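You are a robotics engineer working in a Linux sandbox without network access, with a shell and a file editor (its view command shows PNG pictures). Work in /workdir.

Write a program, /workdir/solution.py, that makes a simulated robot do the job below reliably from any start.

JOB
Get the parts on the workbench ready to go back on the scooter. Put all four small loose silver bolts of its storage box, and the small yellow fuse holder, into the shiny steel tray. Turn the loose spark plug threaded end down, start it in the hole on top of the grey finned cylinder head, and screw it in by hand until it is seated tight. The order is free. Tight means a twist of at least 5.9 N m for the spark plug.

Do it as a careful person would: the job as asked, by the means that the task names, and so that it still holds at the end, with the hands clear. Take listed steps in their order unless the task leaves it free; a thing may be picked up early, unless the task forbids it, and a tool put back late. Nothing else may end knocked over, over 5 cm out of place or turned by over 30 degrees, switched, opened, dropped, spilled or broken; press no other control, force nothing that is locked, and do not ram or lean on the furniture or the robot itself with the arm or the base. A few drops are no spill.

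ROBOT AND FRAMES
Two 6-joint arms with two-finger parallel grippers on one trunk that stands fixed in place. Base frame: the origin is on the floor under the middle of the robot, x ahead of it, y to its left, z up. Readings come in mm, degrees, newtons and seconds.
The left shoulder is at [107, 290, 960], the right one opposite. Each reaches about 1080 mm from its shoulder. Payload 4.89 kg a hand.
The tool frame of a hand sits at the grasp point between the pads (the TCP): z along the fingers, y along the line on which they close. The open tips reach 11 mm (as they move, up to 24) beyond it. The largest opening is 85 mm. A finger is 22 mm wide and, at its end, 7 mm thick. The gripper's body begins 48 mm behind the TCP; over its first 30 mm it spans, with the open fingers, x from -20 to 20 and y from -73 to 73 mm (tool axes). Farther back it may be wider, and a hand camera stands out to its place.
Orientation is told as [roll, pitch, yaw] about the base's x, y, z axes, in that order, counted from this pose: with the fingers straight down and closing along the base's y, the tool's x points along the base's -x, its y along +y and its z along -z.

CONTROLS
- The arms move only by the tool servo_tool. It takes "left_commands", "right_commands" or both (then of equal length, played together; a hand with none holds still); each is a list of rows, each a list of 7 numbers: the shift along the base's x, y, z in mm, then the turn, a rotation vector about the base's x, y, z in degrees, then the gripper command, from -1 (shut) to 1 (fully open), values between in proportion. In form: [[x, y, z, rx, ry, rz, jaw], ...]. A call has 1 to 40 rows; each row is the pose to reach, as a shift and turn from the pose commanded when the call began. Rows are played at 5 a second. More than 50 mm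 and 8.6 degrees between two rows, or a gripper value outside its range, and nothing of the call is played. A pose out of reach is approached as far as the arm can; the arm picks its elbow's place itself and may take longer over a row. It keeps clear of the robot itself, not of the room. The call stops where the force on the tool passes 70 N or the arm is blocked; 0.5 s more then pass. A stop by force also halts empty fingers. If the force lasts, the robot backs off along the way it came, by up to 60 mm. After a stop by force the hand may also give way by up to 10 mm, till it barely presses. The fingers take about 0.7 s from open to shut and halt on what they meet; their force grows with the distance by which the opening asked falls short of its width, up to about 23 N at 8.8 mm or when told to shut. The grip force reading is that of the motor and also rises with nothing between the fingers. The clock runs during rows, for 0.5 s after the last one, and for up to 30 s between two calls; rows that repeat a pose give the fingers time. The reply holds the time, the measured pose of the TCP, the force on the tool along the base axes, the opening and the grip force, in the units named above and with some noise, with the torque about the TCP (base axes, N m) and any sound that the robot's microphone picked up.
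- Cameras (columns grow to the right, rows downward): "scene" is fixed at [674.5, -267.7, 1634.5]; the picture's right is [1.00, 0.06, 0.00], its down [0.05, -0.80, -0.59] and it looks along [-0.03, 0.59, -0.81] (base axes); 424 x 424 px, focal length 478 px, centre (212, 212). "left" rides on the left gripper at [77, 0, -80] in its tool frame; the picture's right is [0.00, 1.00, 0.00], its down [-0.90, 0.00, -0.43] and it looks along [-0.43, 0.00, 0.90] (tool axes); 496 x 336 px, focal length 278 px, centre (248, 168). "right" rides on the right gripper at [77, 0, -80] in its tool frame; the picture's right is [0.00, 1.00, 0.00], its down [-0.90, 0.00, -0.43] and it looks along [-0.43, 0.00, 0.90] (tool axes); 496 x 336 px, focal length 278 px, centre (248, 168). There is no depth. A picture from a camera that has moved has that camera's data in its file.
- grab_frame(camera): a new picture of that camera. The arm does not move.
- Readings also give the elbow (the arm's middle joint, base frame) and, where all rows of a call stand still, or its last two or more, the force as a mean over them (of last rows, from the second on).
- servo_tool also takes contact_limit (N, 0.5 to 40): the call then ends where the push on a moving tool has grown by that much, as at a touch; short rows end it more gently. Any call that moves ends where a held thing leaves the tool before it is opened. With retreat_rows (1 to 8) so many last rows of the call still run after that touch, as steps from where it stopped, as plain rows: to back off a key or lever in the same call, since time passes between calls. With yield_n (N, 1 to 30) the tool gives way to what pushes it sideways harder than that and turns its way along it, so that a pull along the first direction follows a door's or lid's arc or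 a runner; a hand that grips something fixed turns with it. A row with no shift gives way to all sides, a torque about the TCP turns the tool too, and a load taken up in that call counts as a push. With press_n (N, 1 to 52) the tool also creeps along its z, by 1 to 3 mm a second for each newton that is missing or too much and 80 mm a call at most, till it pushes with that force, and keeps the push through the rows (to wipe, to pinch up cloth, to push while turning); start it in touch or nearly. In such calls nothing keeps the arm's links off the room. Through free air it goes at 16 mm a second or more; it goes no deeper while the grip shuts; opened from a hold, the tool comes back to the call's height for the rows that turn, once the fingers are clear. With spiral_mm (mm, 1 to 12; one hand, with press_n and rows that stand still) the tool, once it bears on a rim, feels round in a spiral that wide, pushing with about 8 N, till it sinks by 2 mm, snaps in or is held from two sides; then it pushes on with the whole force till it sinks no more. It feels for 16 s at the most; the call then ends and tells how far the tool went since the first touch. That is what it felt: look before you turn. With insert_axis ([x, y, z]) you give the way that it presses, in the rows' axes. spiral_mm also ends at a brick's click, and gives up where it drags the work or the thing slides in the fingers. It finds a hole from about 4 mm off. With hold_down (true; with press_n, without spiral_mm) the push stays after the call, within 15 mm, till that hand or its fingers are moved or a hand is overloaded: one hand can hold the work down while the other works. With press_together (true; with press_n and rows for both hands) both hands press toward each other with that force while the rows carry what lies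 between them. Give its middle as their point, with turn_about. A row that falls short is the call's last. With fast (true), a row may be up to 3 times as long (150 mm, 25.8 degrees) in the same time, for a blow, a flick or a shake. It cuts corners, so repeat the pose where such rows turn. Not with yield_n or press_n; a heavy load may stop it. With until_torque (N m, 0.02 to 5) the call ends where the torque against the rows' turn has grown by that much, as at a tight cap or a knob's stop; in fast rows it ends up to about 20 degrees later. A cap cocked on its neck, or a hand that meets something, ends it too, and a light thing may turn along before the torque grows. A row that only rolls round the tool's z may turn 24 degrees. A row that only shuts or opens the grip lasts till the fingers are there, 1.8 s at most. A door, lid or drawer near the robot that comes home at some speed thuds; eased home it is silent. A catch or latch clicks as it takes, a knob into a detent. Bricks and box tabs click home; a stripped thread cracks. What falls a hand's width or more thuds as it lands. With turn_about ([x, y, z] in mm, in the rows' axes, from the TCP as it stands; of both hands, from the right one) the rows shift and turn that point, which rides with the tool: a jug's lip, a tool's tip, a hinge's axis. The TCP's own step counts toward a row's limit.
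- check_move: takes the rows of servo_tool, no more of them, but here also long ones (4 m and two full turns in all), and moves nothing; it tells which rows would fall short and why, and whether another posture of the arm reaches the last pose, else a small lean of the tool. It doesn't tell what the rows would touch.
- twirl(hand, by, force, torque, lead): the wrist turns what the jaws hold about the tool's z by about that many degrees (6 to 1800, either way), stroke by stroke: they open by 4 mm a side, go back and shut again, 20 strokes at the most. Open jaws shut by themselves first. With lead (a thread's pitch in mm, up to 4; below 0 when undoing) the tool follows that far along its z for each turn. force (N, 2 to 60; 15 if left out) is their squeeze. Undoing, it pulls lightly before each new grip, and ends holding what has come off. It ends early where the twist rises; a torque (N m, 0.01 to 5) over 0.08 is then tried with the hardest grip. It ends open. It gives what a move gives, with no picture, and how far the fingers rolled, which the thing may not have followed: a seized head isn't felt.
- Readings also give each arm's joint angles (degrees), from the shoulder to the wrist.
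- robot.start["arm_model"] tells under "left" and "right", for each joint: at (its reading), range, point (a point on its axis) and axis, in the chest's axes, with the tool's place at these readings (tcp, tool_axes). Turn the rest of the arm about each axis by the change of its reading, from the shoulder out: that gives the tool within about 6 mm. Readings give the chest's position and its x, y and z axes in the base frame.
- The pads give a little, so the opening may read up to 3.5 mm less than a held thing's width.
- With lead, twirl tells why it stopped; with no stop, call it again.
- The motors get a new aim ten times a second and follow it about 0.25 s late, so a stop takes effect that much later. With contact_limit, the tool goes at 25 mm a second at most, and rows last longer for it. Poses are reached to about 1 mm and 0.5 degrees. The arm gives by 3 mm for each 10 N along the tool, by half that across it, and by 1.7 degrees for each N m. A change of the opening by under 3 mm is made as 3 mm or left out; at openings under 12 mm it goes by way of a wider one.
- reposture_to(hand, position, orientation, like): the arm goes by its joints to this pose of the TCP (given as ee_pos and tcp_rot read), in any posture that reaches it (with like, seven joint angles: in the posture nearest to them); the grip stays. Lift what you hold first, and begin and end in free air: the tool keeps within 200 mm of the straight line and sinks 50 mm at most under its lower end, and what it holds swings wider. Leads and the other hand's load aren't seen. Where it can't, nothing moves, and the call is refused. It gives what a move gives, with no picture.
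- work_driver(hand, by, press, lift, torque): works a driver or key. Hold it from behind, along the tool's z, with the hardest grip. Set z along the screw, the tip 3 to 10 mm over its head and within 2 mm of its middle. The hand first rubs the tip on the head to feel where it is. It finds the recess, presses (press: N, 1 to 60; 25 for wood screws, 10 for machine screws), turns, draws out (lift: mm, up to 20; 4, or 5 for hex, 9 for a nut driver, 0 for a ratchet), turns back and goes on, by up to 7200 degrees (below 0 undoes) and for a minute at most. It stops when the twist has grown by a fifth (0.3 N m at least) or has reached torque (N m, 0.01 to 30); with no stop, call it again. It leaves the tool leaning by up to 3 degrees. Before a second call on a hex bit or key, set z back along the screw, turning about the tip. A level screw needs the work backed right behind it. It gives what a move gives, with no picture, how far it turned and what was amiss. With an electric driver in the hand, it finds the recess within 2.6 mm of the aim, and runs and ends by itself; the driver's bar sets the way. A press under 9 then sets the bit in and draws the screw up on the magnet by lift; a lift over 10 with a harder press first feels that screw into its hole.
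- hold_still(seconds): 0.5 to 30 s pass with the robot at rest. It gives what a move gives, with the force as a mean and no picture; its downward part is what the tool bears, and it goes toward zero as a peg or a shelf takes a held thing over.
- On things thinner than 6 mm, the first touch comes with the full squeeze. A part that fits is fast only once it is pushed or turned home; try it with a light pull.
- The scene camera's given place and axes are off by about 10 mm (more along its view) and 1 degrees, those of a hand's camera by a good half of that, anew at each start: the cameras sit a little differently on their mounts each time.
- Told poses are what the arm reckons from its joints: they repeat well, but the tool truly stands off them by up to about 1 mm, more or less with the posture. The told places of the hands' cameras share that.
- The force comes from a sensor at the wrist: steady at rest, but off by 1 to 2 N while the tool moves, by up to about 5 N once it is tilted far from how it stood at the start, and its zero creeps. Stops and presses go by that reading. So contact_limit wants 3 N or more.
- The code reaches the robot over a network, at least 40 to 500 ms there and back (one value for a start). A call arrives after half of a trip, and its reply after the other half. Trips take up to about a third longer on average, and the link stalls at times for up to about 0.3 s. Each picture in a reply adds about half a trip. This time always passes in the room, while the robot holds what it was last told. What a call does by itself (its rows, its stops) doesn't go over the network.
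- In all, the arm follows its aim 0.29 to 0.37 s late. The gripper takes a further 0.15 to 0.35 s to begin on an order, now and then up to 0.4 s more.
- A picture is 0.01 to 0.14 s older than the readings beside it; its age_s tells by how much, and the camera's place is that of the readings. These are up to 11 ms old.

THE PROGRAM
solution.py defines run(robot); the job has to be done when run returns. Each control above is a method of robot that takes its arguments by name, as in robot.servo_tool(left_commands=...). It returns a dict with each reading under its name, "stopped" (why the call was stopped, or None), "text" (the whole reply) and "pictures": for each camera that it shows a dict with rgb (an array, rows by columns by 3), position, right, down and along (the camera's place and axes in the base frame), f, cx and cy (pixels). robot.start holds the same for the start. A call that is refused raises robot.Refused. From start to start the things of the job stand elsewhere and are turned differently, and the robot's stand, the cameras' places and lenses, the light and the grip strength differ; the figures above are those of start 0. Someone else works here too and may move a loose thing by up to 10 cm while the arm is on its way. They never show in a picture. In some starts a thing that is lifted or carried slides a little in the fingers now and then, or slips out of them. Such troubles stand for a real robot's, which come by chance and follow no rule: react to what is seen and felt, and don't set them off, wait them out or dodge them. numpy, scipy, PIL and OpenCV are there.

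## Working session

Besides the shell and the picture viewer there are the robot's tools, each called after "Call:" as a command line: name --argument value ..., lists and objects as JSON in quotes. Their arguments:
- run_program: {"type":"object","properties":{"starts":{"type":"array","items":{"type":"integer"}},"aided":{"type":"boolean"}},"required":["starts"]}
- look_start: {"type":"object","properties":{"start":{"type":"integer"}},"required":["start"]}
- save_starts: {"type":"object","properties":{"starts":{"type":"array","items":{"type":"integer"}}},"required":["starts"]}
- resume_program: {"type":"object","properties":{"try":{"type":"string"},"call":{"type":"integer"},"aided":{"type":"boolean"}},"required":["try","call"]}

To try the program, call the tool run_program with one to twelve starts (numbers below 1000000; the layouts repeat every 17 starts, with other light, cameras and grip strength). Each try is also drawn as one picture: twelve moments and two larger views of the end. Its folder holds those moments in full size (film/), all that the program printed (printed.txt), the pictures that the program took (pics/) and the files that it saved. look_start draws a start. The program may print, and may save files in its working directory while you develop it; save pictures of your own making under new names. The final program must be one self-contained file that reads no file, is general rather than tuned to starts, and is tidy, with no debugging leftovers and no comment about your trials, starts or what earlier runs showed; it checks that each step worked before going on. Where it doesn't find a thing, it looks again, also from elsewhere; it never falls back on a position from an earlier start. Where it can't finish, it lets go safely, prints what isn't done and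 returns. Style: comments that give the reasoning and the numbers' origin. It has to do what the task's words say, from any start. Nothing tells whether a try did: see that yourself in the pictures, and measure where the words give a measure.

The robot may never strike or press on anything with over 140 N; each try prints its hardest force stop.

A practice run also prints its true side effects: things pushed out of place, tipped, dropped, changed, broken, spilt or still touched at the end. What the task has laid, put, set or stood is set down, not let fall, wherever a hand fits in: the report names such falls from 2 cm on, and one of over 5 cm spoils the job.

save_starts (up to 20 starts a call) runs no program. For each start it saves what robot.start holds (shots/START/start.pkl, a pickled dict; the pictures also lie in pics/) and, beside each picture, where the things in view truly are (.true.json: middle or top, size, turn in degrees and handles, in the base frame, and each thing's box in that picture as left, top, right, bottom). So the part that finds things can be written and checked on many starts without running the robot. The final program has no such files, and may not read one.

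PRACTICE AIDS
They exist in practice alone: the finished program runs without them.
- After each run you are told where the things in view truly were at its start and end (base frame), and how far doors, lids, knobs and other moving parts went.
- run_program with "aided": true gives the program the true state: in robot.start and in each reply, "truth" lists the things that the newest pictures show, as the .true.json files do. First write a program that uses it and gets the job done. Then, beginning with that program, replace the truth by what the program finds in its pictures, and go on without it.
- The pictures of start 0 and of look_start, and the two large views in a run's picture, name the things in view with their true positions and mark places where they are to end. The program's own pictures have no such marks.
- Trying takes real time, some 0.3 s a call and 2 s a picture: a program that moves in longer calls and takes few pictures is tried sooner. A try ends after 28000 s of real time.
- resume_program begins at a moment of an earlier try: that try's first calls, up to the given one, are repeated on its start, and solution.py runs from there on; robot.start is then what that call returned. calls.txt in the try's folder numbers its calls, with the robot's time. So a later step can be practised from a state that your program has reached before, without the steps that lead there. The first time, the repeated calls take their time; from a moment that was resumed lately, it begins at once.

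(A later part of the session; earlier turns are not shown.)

```bash
cd /workdir && ls -la && cat src/a_motion.py
```

```text
total 52
drwxr-xr-x  9 agent agent 4096 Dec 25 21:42 .
drwxr-xr-x 22 root  root  4096 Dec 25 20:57 ..
drwxr-xr-x  2 agent agent 4096 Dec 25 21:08 __pycache__
-rw-r--r--  1 agent agent 1868 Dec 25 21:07 dev.py
-rw-r--r--  1 agent agent  613 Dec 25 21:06 mont.py
drwxr-xr-x  2 agent agent 4096 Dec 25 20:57 pics
drwxr-xr-x 36 agent agent 4096 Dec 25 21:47 runs
drwxr-xr-x 19 agent agent 4096 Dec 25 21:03 shots
-rw-r--r--  1 agent agent 2871 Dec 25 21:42 solution.py
drwxr-xr-x  3 agent agent 4096 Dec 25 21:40 src
drwxr-xr-x  3 agent agent 4096 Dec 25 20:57 start0
drwxr-xr-x  2 agent agent 4096 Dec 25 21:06 v
import numpy as np
import cv2
from scipy import ndimage, optimize
from scipy.spatial.transform import Rotation

UP = np.array([0.0, 0.0, 1.0])
TOOL_DOWN = np.diag([-1.0, 1.0, -1.0])      # the tool's axes at roll, pitch, yaw = 0


class Trouble(Exception):
    """A step did not work; the message says what was seen or felt."""


def unit(v):
    return np.asarray(v, float) / np.linalg.norm(v)


def turn(rotvec):
    """Rotation matrix of a rotation vector in degrees."""
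    return cv2.Rodrigues(np.radians(np.asarray(rotvec, float)))[0]


def rotvec(R):
    return Rotation.from_matrix(R).as_rotvec(degrees=True)


def heading(deg):
    return np.array([np.cos(np.radians(deg)), np.sin(np.radians(deg)), 0.0])


def bearing(v):
    return float(np.degrees(np.arctan2(v[1], v[0])))


def wrap(deg, period=360.0):
    return (deg + period / 2) % period - period / 2


def at(xy, z):
    return np.array([xy[0], xy[1], z], float)


def attitude(yaw, lean=(0.0, 0.0, 0.0)):
    """Tool axes: fingers down and turned by yaw, then swung toward the level vector lean by its length in degrees."""
    return turn(np.cross(lean, UP)) @ turn(yaw * UP) @ TOOL_DOWN


def yaw_and_lean(R):
    """The inverse of attitude."""
    level = at(R[:, 2], 0)
    lean = level / max(np.linalg.norm(level), 1e-9) * np.degrees(np.arccos(np.clip(-R[2, 2], -1, 1)))
    return bearing(-(turn(np.cross(lean, UP)).T @ R)[:, 0]), lean


class Chain:
    """An arm's kinematics from robot.start["arm_model"], to plan within reach and joint limits."""

    def __init__(self, start, side):
        model = start["arm_model"][side]
        chest, axes = np.array(start["chest position"]), np.array(start["chest axes"]).T
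        self.used = [i for i, (low, high) in enumerate(model["range"]) if high > low]
        self.q0 = np.array(model["at"])[self.used]
        self.points = np.array(model["point"])[self.used] @ axes.T + chest
        self.axes = np.array([unit(a) for a in np.array(model["axis"])[self.used] @ axes.T])
        self.tcp, self.tool = axes @ model["tcp"] + chest, axes @ np.array(model["tool_axes"]).T
        self.base = self.points[0]
        # Stay 4 degrees off all stops, and well off the stretched elbow and the flat wrist, where the arm loses a direction.
        self.low, self.high = (np.array(model["range"])[self.used] + [4, -4]).T
        self.low[2] = 14
        self.low[4], self.high[4] = 20, 160

    def forward(self, q):
        R, t, points, axes = np.eye(3), np.zeros(3), [], []
        for point, axis, change in zip(self.points, self.axes, q - self.q0):
            points.append(R @ point + t)
            axes.append(R @ axis)
            R = R @ turn(axis * change)
            t = points[-1] - R @ point
        return R @ self.tcp + t, R @ self.tool, np.array(points), np.array(axes)

    def follow(self, q, poses):
        """Joint angles at the end of a row of near poses, or None if it leaves the arm's range."""
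        for p, R in poses:
            for _ in range(12):
                tcp, tool, points, axes = self.forward(q)
                miss = np.r_[p - tcp, 200 * cv2.Rodrigues(R @ tool.T)[0].ravel()]    # 200 mm weighs a radian
                if np.abs(miss).max() < 0.5:
                    break
                J = np.vstack([np.cross(axes, tcp - points).T, 200 * axes.T])
                q = q + np.clip(np.degrees(np.linalg.solve(J.T @ J + 25 * np.eye(6), J.T @ miss)), -20, 20)
            else:
                return None
            if (q < self.low).any() or (q > self.high).any():
                return None
        return q

    def route(self, q, start, goal, step=45.0):
        """Poses of a straight move, with the wrist going round the way its stops allow; and the last joint angles."""
        (p0, R0), (p1, R1) = start, goal
        (yaw0, lean0), (yaw1, lean1) = yaw_and_lean(R0), yaw_and_lean(R1)
        short = wrap(yaw1 - yaw0)
        for spin in (short, short - np.copysign(360, short)):
            swing = np.linalg.norm(lean1 - lean0)
            # Rows may be 50 mm and 8.6 degrees apart.
            n = int(np.ceil(max(np.linalg.norm(p1 - p0) / step, (abs(spin) + swing) / 8, 1)))
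            poses = [(p0 + (p1 - p0) * s, attitude(yaw0 + spin * s, lean0 + (lean1 - lean0) * s))
                     for s in np.arange(1, n + 1) / n]
            end = self.follow(q, poses)
            if end is not None:
                return poses, end
        return None, None


class Arm:
    """One arm with its gripper, force sensor and camera."""

    def __init__(self, robot, side):
        self.robot, self.side = robot, side
        self.chain = Chain(robot.start, side)
        self.jaw = 1.0
        self.read(robot.start)

    def read(self, reply):
        get = lambda name: reply[f"{self.side}_{name}"]
        self.p = np.array(get("ee_pos"), float)
        self.R = Rotation.from_euler("xyz", get("tcp_rot"), degrees=True).as_matrix() @ TOOL_DOWN
        self.q = np.array(get("joint angles"), float)[self.chain.used]
        self.force, self.moment = np.array(get("ft_force"), float), np.array(get("moment"), float)
        self.width = float(get("grip_width"))
        self.stopped = reply["stopped"]
        self.reply = reply

    def play(self, rows, **options):
        """Plays rows of shift and turn with the present jaw command; tells why they were stopped, if so."""
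        rows = [[float(v) for v in row] + [self.jaw] for row in rows]
        self.read(self.robot.servo_tool(**{f"{self.side}_commands": rows}, **options))
        return self.stopped

    def set_jaw(self, opening):
        self.jaw = float(np.clip(opening / 42.5 - 1, -1, 1))

    def grip(self, opening):
        self.set_jaw(opening)
        self.play([np.zeros(6)])
        return self.width

    def reaches(self, *poses):
        """Whether the arm can go through these poses, one after the other, from where it is."""
        q, here = self.q, (self.p, self.R)
        for pose in poses:
            q, here = self.chain.route(q, here, pose, step=100)[1], pose
            if q is None:
                return False
        return True

    def move(self, p, R=None, step=45.0, **options):
        p, R = np.asarray(p, float), self.R if R is None else R
        poses = self.chain.route(self.q, (self.p, self.R), (p, R), step)[0]
        if poses is None:
            raise Trouble(f"the {self.side} arm does not reach {np.round(p)}")
        while poses:
            # A call takes 40 rows, and its rotation vectors are unique only below half a turn.
            turns = [rotvec(Rk @ self.R.T) for _, Rk in poses[:40]]
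            n = next((k for k, t in enumerate(turns) if np.linalg.norm(t) > 165), len(turns))
            if self.play([np.r_[pk - self.p, t] for (pk, _), t in zip(poses[:n], turns)], **options):
                return self.stopped
            poses = poses[n:]
        return None
```

```bash
cd /workdir && cat dev.py && cat solution.py && cat mont.py && ls runs && ls v | head -100
```

```text
import numpy as np, os, sys, pickle
from scipy.spatial.transform import Rotation as Rot
np.set_printoptions(precision=2,suppress=True,linewidth=160)
R0=np.diag([-1.,1,-1])
def Rof(rpy): return Rot.from_euler('xyz',rpy,degrees=True).as_matrix()@R0
def rot(ax,deg): ax=np.array(ax,float); return Rot.from_rotvec(ax/np.linalg.norm(ax)*deg,degrees=True).as_matrix()
def frame(z,x):
    z=np.array(z,float);z/=np.linalg.norm(z);x=np.array(x,float);x=x-z*(x@z);x/=np.linalg.norm(x)
    return np.column_stack([x,np.cross(z,x),z])
class Arm:
    def __init__(s,robot,side,jaw=1.0):
        s.r=robot; s.side=side; s.take(robot.start); s.jaw=jaw
    def take(s,rep):
        s.rep=rep; s.p=np.array(rep[s.side+'_ee_pos'],float); s.R=Rof(rep[s.side+'_tcp_rot'])
        s.F=np.array(rep[s.side+'_ft_force']); s.M=np.array(rep[s.side+'_moment']); s.w=rep[s.side+'_grip_width']
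        return rep
    def rows(s,rows,**kw):
        return s.take(s.r.servo_tool(**{s.side+'_commands':[[float(x) for x in r] for r in rows]},**kw))
    def go(s,p,R=None,jaw=None,step=40,rstep=8,**kw):
        R=s.R if R is None else R
        if jaw is not None: s.jaw=jaw
        d=np.array(p,float)-s.p; rv=Rot.from_matrix(R@s.R.T).as_rotvec(degrees=True)
        n=int(max(1,np.ceil(np.linalg.norm(d)/step),np.ceil(np.linalg.norm(rv)/rstep)))
        return s.rows([[*(d*k/n),*(rv*k/n),s.jaw] for k in range(1,n+1)],**kw)
    def grip(s,jaw,n=1):
        s.jaw=jaw; return s.rows([[0]*6+[jaw]]*n)
    def show(s,tag=''):
        r=s.rep; k=s.side
        extra=[l for l in r['text'].split('\n') if not l.startswith(('left','right','chest','clock'))]
        print(tag,r['clock'],k,s.p,r[k+'_tcp_rot'],'F',s.F,'M',s.M,'w',s.w,'g',r[k+'_grip_force'],'q',r[k+'_joint angles'],r['stopped'],extra)
def truth(rep,name): return [t for t in rep['truth'] if t['name']==name]
def jaw(w): return w/42.5-1
import sys,time,pickle; sys.path.insert(0,'/workdir/src')
from a_motion import *
np.set_printoptions(precision=1,suppress=True,linewidth=160)
def run(robot):
    t0=time.time()
    A={s:Arm(robot,s) for s in ('left','right')}
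    shots=[]; T={}
    def note(r):
        for t in r.get('truth',[]): T[(t['name'],tuple(t['centre']))]=t
    note(robot.start)
    def shot(a,tag):
        r=robot.grab_frame(camera=a.side); note(r)
        shots.append(dict(tag=tag,side=a.side,p=a.p,R=a.R,q=a.q,width=a.width,pic=r['pictures'][a.side],truth=r.get('truth')))
    def go(a,p,R):
        try:
            a.move(p,R)
        except Trouble as e:
            print(e); return False
        if np.linalg.norm(a.p-p)>3 or a.stopped: print('short',a.side,p,a.p,a.stopped)
        return True
    park={'left':[350,480,1150],'right':[350,-480,1150]}
    for s in A: go(A[s],np.array(park[s],float),attitude(0))
    for s,sg in (('right',-1),('left',1)):
        a=A[s]
        for x,y in ((300,130),(500,130),(700,130),(700,400),(500,400)):
            if go(a,np.array([x,y*sg,1080.]),attitude(0)): shot(a,'survey')
        c=np.array([520,sg*60,800.])
        for yaw,lean in ((-100,0),(100,0),(0,30),(0,-30)):
            R=attitude(yaw,lean*heading(yaw))
            view=R@unit([-0.43-0.15,0,0.9-0.07])*0+R@unit([-0.25,0,0.97])
            cam=c-view*(330/-view[2]); p=cam-R@[77,0,-80]
            if go(a,p,R): shot(a,'calib')
        go(a,np.array(park[s],float),attitude(0))
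    print('survey done',time.time()-t0,a.reply['clock'])
    for s in ('right','left'):
        a=A[s]
        for (n,c),t in list(T.items()):
            if n not in('box bolt','fuse holder','spark plug','parts tray','cylinder head','plug spanner'): continue
            c=np.array(c)
            if min(A,key=lambda k:np.linalg.norm((c-A[k].chain.base)[:2]))!=s and n!='plug spanner': continue
            if n=='plug spanner' and s!='left': continue
            out=bearing(c-a.chain.base)
            h={'parts tray':130,'cylinder head':150,'plug spanner':150}.get(n,70)
            if n in('box bolt','fuse holder') and any(k[0]=='cylinder head' and np.linalg.norm((np.array(k[1])-c)[:2])<190 for k in T): h=120
            for dy in ((-50,50) if n!='plug spanner' else (-20,20)):
                for lean in (0,15,30):
                    R=attitude(out+dy,lean*heading(out)); p=at(c,800+h)+heading(out+dy)*15-heading(out)*np.tan(np.radians(lean))*(h-(98 if n=='cylinder head' else 0))
                    if a.reaches((at(p,1000),R),(p,R)): break
                if dy<0: go(a,at(a.p,max(1000,a.p[2])),a.R); go(a,at(p,1000),R)
                if go(a,p,R): shot(a,n)
        go(a,at(a.p,1050),a.R)
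        go(a,np.array(park[s],float),attitude(0))
    pickle.dump(dict(shots=shots,T=list(T.values()),start=robot.start),open('data.pkl','wb'))
    print('done',time.time()-t0,a.reply['clock'])
import sys,cv2,numpy as np,os
out,cols,scale=sys.argv[1],int(sys.argv[2]),float(sys.argv[3])
ims=[]
for f in sys.argv[4:]:
    im=cv2.imread(f); im=cv2.resize(im,None,fx=scale,fy=scale,interpolation=cv2.INTER_CUBIC if scale>1 else cv2.INTER_AREA)
    cv2.putText(im,os.path.basename(f)[:-4],(4,16),0,0.5,(0,255,255),1); ims.append(im)
h=max(i.shape[0] for i in ims); w=max(i.shape[1] for i in ims)
ims=[cv2.copyMakeBorder(i,0,h-i.shape[0],0,w-i.shape[1],0) for i in ims]
while len(ims)%cols: ims.append(np.zeros_like(ims[0]))
cv2.imwrite(out,np.vstack([np.hstack(ims[r:r+cols]) for r in range(0,len(ims),cols)]))
002_start1
003_start1
004_start1
005_start1
006_start1
007_start1
008_start1
009_start1
010_start1
011_start1
012_start1
013_start1
014_start1
015_start0
015_start13
015_start6
016_start18
016_start19
016_start20
016_start21
016_start22
016_start24
016_start25
016_start26
016_start27
016_start28
016_start29
016_start31
017_start12
017_start16
017_start32
017_start33
017_start34
017_start9
a.png
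b.png
scenes0.png
scenes1.png
scenes2.png
```

```bash
cd /workdir && ls runs/016_start18 runs/016_start18/pics | head -60; python3 -c "
import pickle,numpy as np
d=pickle.load(open('runs/016_start18/data.pkl','rb'))
for t in d['T']: print(t)
print([(s['tag'],s['side']) for s in d['shots']])
"
```

```text
runs/016_start18:
calls.txt
data.pkl
film
film.png
pics
printed.txt
solution.py

runs/016_start18/pics:
000_left.json
000_left.png
000_right.json
000_right.png
000_scene.json
000_scene.png
005_right.json
005_right.png
007_right.json
007_right.png
009_right.json
009_right.png
012_right.json
012_right.png
014_right.json
014_right.png
017_right.json
017_right.png
021_right.json
021_right.png
024_right.json
024_right.png
026_right.json
026_right.png
030_left.json
030_left.png
032_left.json
032_left.png
035_left.json
035_left.png
037_left.json
037_left.png
039_left.json
039_left.png
042_left.json
042_left.png
046_left.json
046_left.png
049_left.json
049_left.png
051_left.json
051_left.png
058_right.json
058_right.png
060_right.json
060_right.png
065_right.json
065_right.png
068_right.json
068_right.png
{'name': 'box bolt', 'centre': [450.0, -107.0, 807.0], 'size': [14.0, 14.0, 22.0], 'yaw': -93.0, 'tilt': 90, 'foot_top_z': [800.0, 814.0]}
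{'name': 'parts tray', 'centre': [550.0, -20.0, 812.0], 'size': [160.0, 110.0, 25.0], 'yaw': -90.0, 'tilt': 0, 'foot_top_z': [800.0, 825.0]}
{'name': 'box bolt', 'centre': [420.0, -27.0, 807.0], 'size': [14.0, 14.0, 22.0], 'yaw': -96.0, 'tilt': 90, 'foot_top_z': [800.0, 814.0]}
{'name': 'box bolt', 'centre': [331.0, 251.0, 811.0], 'size': [14.0, 14.0, 22.0], 'yaw': 37.0, 'tilt': 0, 'foot_top_z': [800.0, 821.0]}
{'name': 'box bolt', 'centre': [356.0, 1.0, 811.0], 'size': [14.0, 14.0, 22.0], 'yaw': -106.0, 'tilt': 0, 'foot_top_z': [800.0, 821.0]}
{'name': 'fuse holder', 'centre': [517.0, 269.0, 806.0], 'size': [64.0, 18.0, 12.0], 'yaw': 89.0, 'tilt': 0, 'foot_top_z': [800.0, 812.0]}
{'name': 'cylinder head', 'centre': [750.0, 70.0, 849.0], 'size': [190.0, 176.0, 98.0], 'yaw': -90.0, 'tilt': 0, 'foot_top_z': [800.0, 898.0]}
{'name': 'drive case cover', 'centre': [650.0, 319.0, 813.0], 'size': [272.0, 140.0, 27.0], 'yaw': -90.0, 'tilt': 0, 'foot_top_z': [800.0, 827.0]}
{'name': 'spark plug', 'centre': [516.0, 130.0, 808.0], 'size': [18.0, 16.0, 66.0], 'yaw': -90.0, 'tilt': 90, 'foot_top_z': [800.0, 816.0]}
{'name': 'plug spanner', 'centre': [840.0, 357.0, 811.0], 'size': [180.0, 22.0, 155.0], 'yaw': 0.0, 'tilt': 94, 'foot_top_z': [794.0, 827.0]}
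{'name': '8 mm T-wrench', 'centre': [665.0, -202.0, 806.0], 'size': [180.0, 14.0, 265.0], 'yaw': 0.0, 'tilt': 91, 'foot_top_z': [798.0, 815.0]}
{'name': 'scooter battery', 'centre': [770.0, -150.0, 850.0], 'size': [71.0, 114.0, 101.0], 'yaw': -15.0, 'tilt': 0, 'foot_top_z': [800.0, 901.0]}
{'name': 'air box lid', 'centre': [980.0, -220.0, 871.0], 'size': [196.0, 136.0, 41.0], 'yaw': -90.0, 'tilt': 0, 'foot_top_z': [850.0, 891.0]}
{'name': 'air filter box', 'centre': [980.0, -200.0, 825.0], 'size': [230.0, 130.0, 50.0], 'yaw': -90.0, 'tilt': 0, 'foot_top_z': [800.0, 850.0]}
{'name': 'measuring jug', 'centre': [990.0, 50.0, 872.0], 'size': [173.0, 120.0, 145.0], 'yaw': -90.0, 'tilt': 0, 'foot_top_z': [800.0, 945.0], 'handles': [[990.0, -30.0, 880.0]]}
{'name': 'new air filter', 'centre': [960.0, -450.0, 810.0], 'size': [152.0, 96.0, 21.0], 'yaw': -82.0, 'tilt': 0, 'foot_top_z': [800.0, 821.0]}
{'name': 'scouring pad', 'centre': [900.0, -600.0, 810.0], 'corners': [[934.0, -626.0, 811.0], [910.0, -558.0, 811.0], [866.0, -574.0, 809.0], [890.0, -642.0, 811.0]], 'top_z': 820.0}
{'name': 'carburettor cleaner can', 'centre': [1030.0, -600.0, 895.0], 'size': [64.0, 64.0, 190.0], 'yaw': -90.0, 'tilt': 0, 'foot_top_z': [800.0, 990.0]}
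{'name': 'funnel', 'centre': [990.0, 250.0, 862.0], 'size': [135.0, 115.0, 125.0], 'yaw': -90.0, 'tilt': 0, 'foot_top_z': [800.0, 925.0]}
{'name': 'motor oil bottle', 'centre': [1010.0, 410.0, 911.0], 'size': [117.0, 58.0, 223.0], 'yaw': -80.0, 'tilt': 0, 'foot_top_z': [800.0, 1023.0]}
{'name': 'left bench drawer', 'centre': [489.0, 55.0, 670.0], 'handles': [[307.0, 55.0, 690.0]], 'moves': 'slides', 'axis': [-1.0, 0.0, 0.0], 'now': 0.0, 'shut_open': [0.0, 340.0]}
[('survey', 'right'), ('survey', 'right'), ('survey', 'right'), ('survey', 'right'), ('survey', 'right'), ('calib', 'right'), ('calib', 'right'), ('calib', 'right'), ('calib', 'right'), ('survey', 'left'), ('survey', 'left'), ('survey', 'left'), ('survey', 'left'), ('survey', 'left'), ('calib', 'left'), ('calib', 'left'), ('calib', 'left'), ('calib', 'left'), ('box bolt', 'right'), ('box bolt', 'right'), ('parts tray', 'right'), ('parts tray', 'right'), ('box bolt', 'right'), ('box bolt', 'right'), ('box bolt', 'left'), ('box bolt', 'left'), ('box bolt', 'left'), ('box bolt', 'left'), ('fuse holder', 'left'), ('fuse holder', 'left'), ('cylinder head', 'left'), ('cylinder head', 'left'), ('spark plug', 'left'), ('spark plug', 'left'), ('plug spanner', 'left'), ('plug spanner', 'left')]
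```

View /workdir/v/scenes0.png

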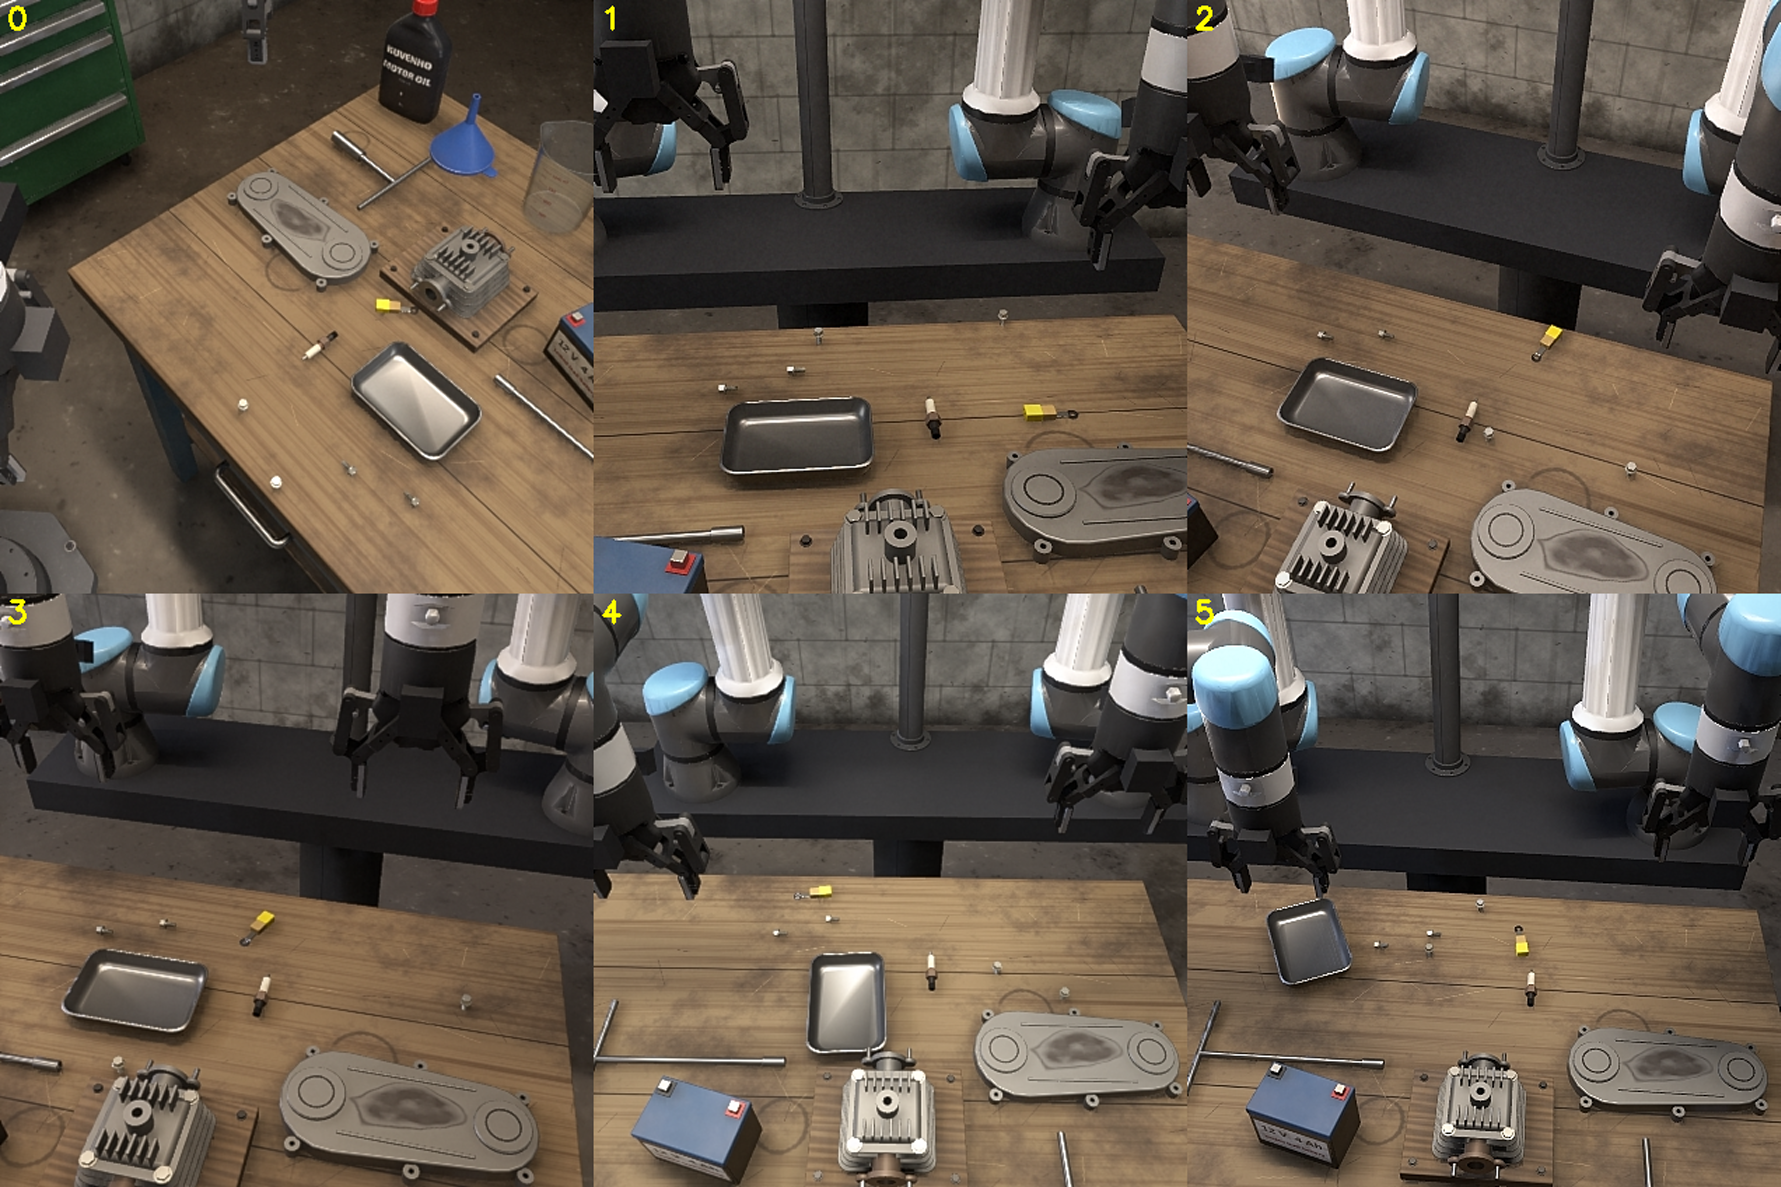

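```bash
cd /workdir && cat > dm.py <<'E'
import sys,pickle,cv2,numpy as np,glob
def load(n):
    return pickle.load(open(glob.glob(f'/workdir/runs/01[567]_start{n}/data.pkl')[0],'rb'))
ALL=[0,6,13,18,19,20,21,22,24,25,26,27,28,29,31,32,33,34,9,16,12]
def sheet(ims,cols,out,labels=None,scale=1):
    ims=[np.ascontiguousarray(cv2.resize(np.clip(i,0,255).astype(np.uint8),None,fx=scale,fy=scale,interpolation=cv2.INTER_CUBIC if scale>1 else cv2.INTER_AREA)) for i in ims]
    ims=[i if i.ndim==3 else cv2.cvtColor(i,cv2.COLOR_GRAY2RGB) for i in ims]
    if labels:
        for i,l in zip(ims,labels): cv2.putText(i,str(l),(3,13),0,0.45,(255,255,0),1)
    h=max(i.shape[0] for i in ims); w=max(i.shape[1] for i in ims)
    ims=[cv2.copyMakeBorder(i,0,h-i.shape[0],0,w-i.shape[1],0) for i in ims]
    while len(ims)%cols: ims.append(np.zeros_like(ims[0]))
    cv2.imwrite(out,np.vstack([np.hstack(ims[r:r+cols]) for r in range(0,len(ims),cols)])[...,::-1])
E
python3 -c "
from dm import *
d=load(18)
S=d['shots'][:18]
sheet([s['pic']['rgb'] for s in S],4,'v/a.png',[s['tag']+s['side'] for s in S],0.85)
S=d['shots'][18:]
sheet([s['pic']['rgb'] for s in S],4,'v/b.png',[s['tag']+s['side'] for s in S],0.85)
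"
```

```text
(no output)
```

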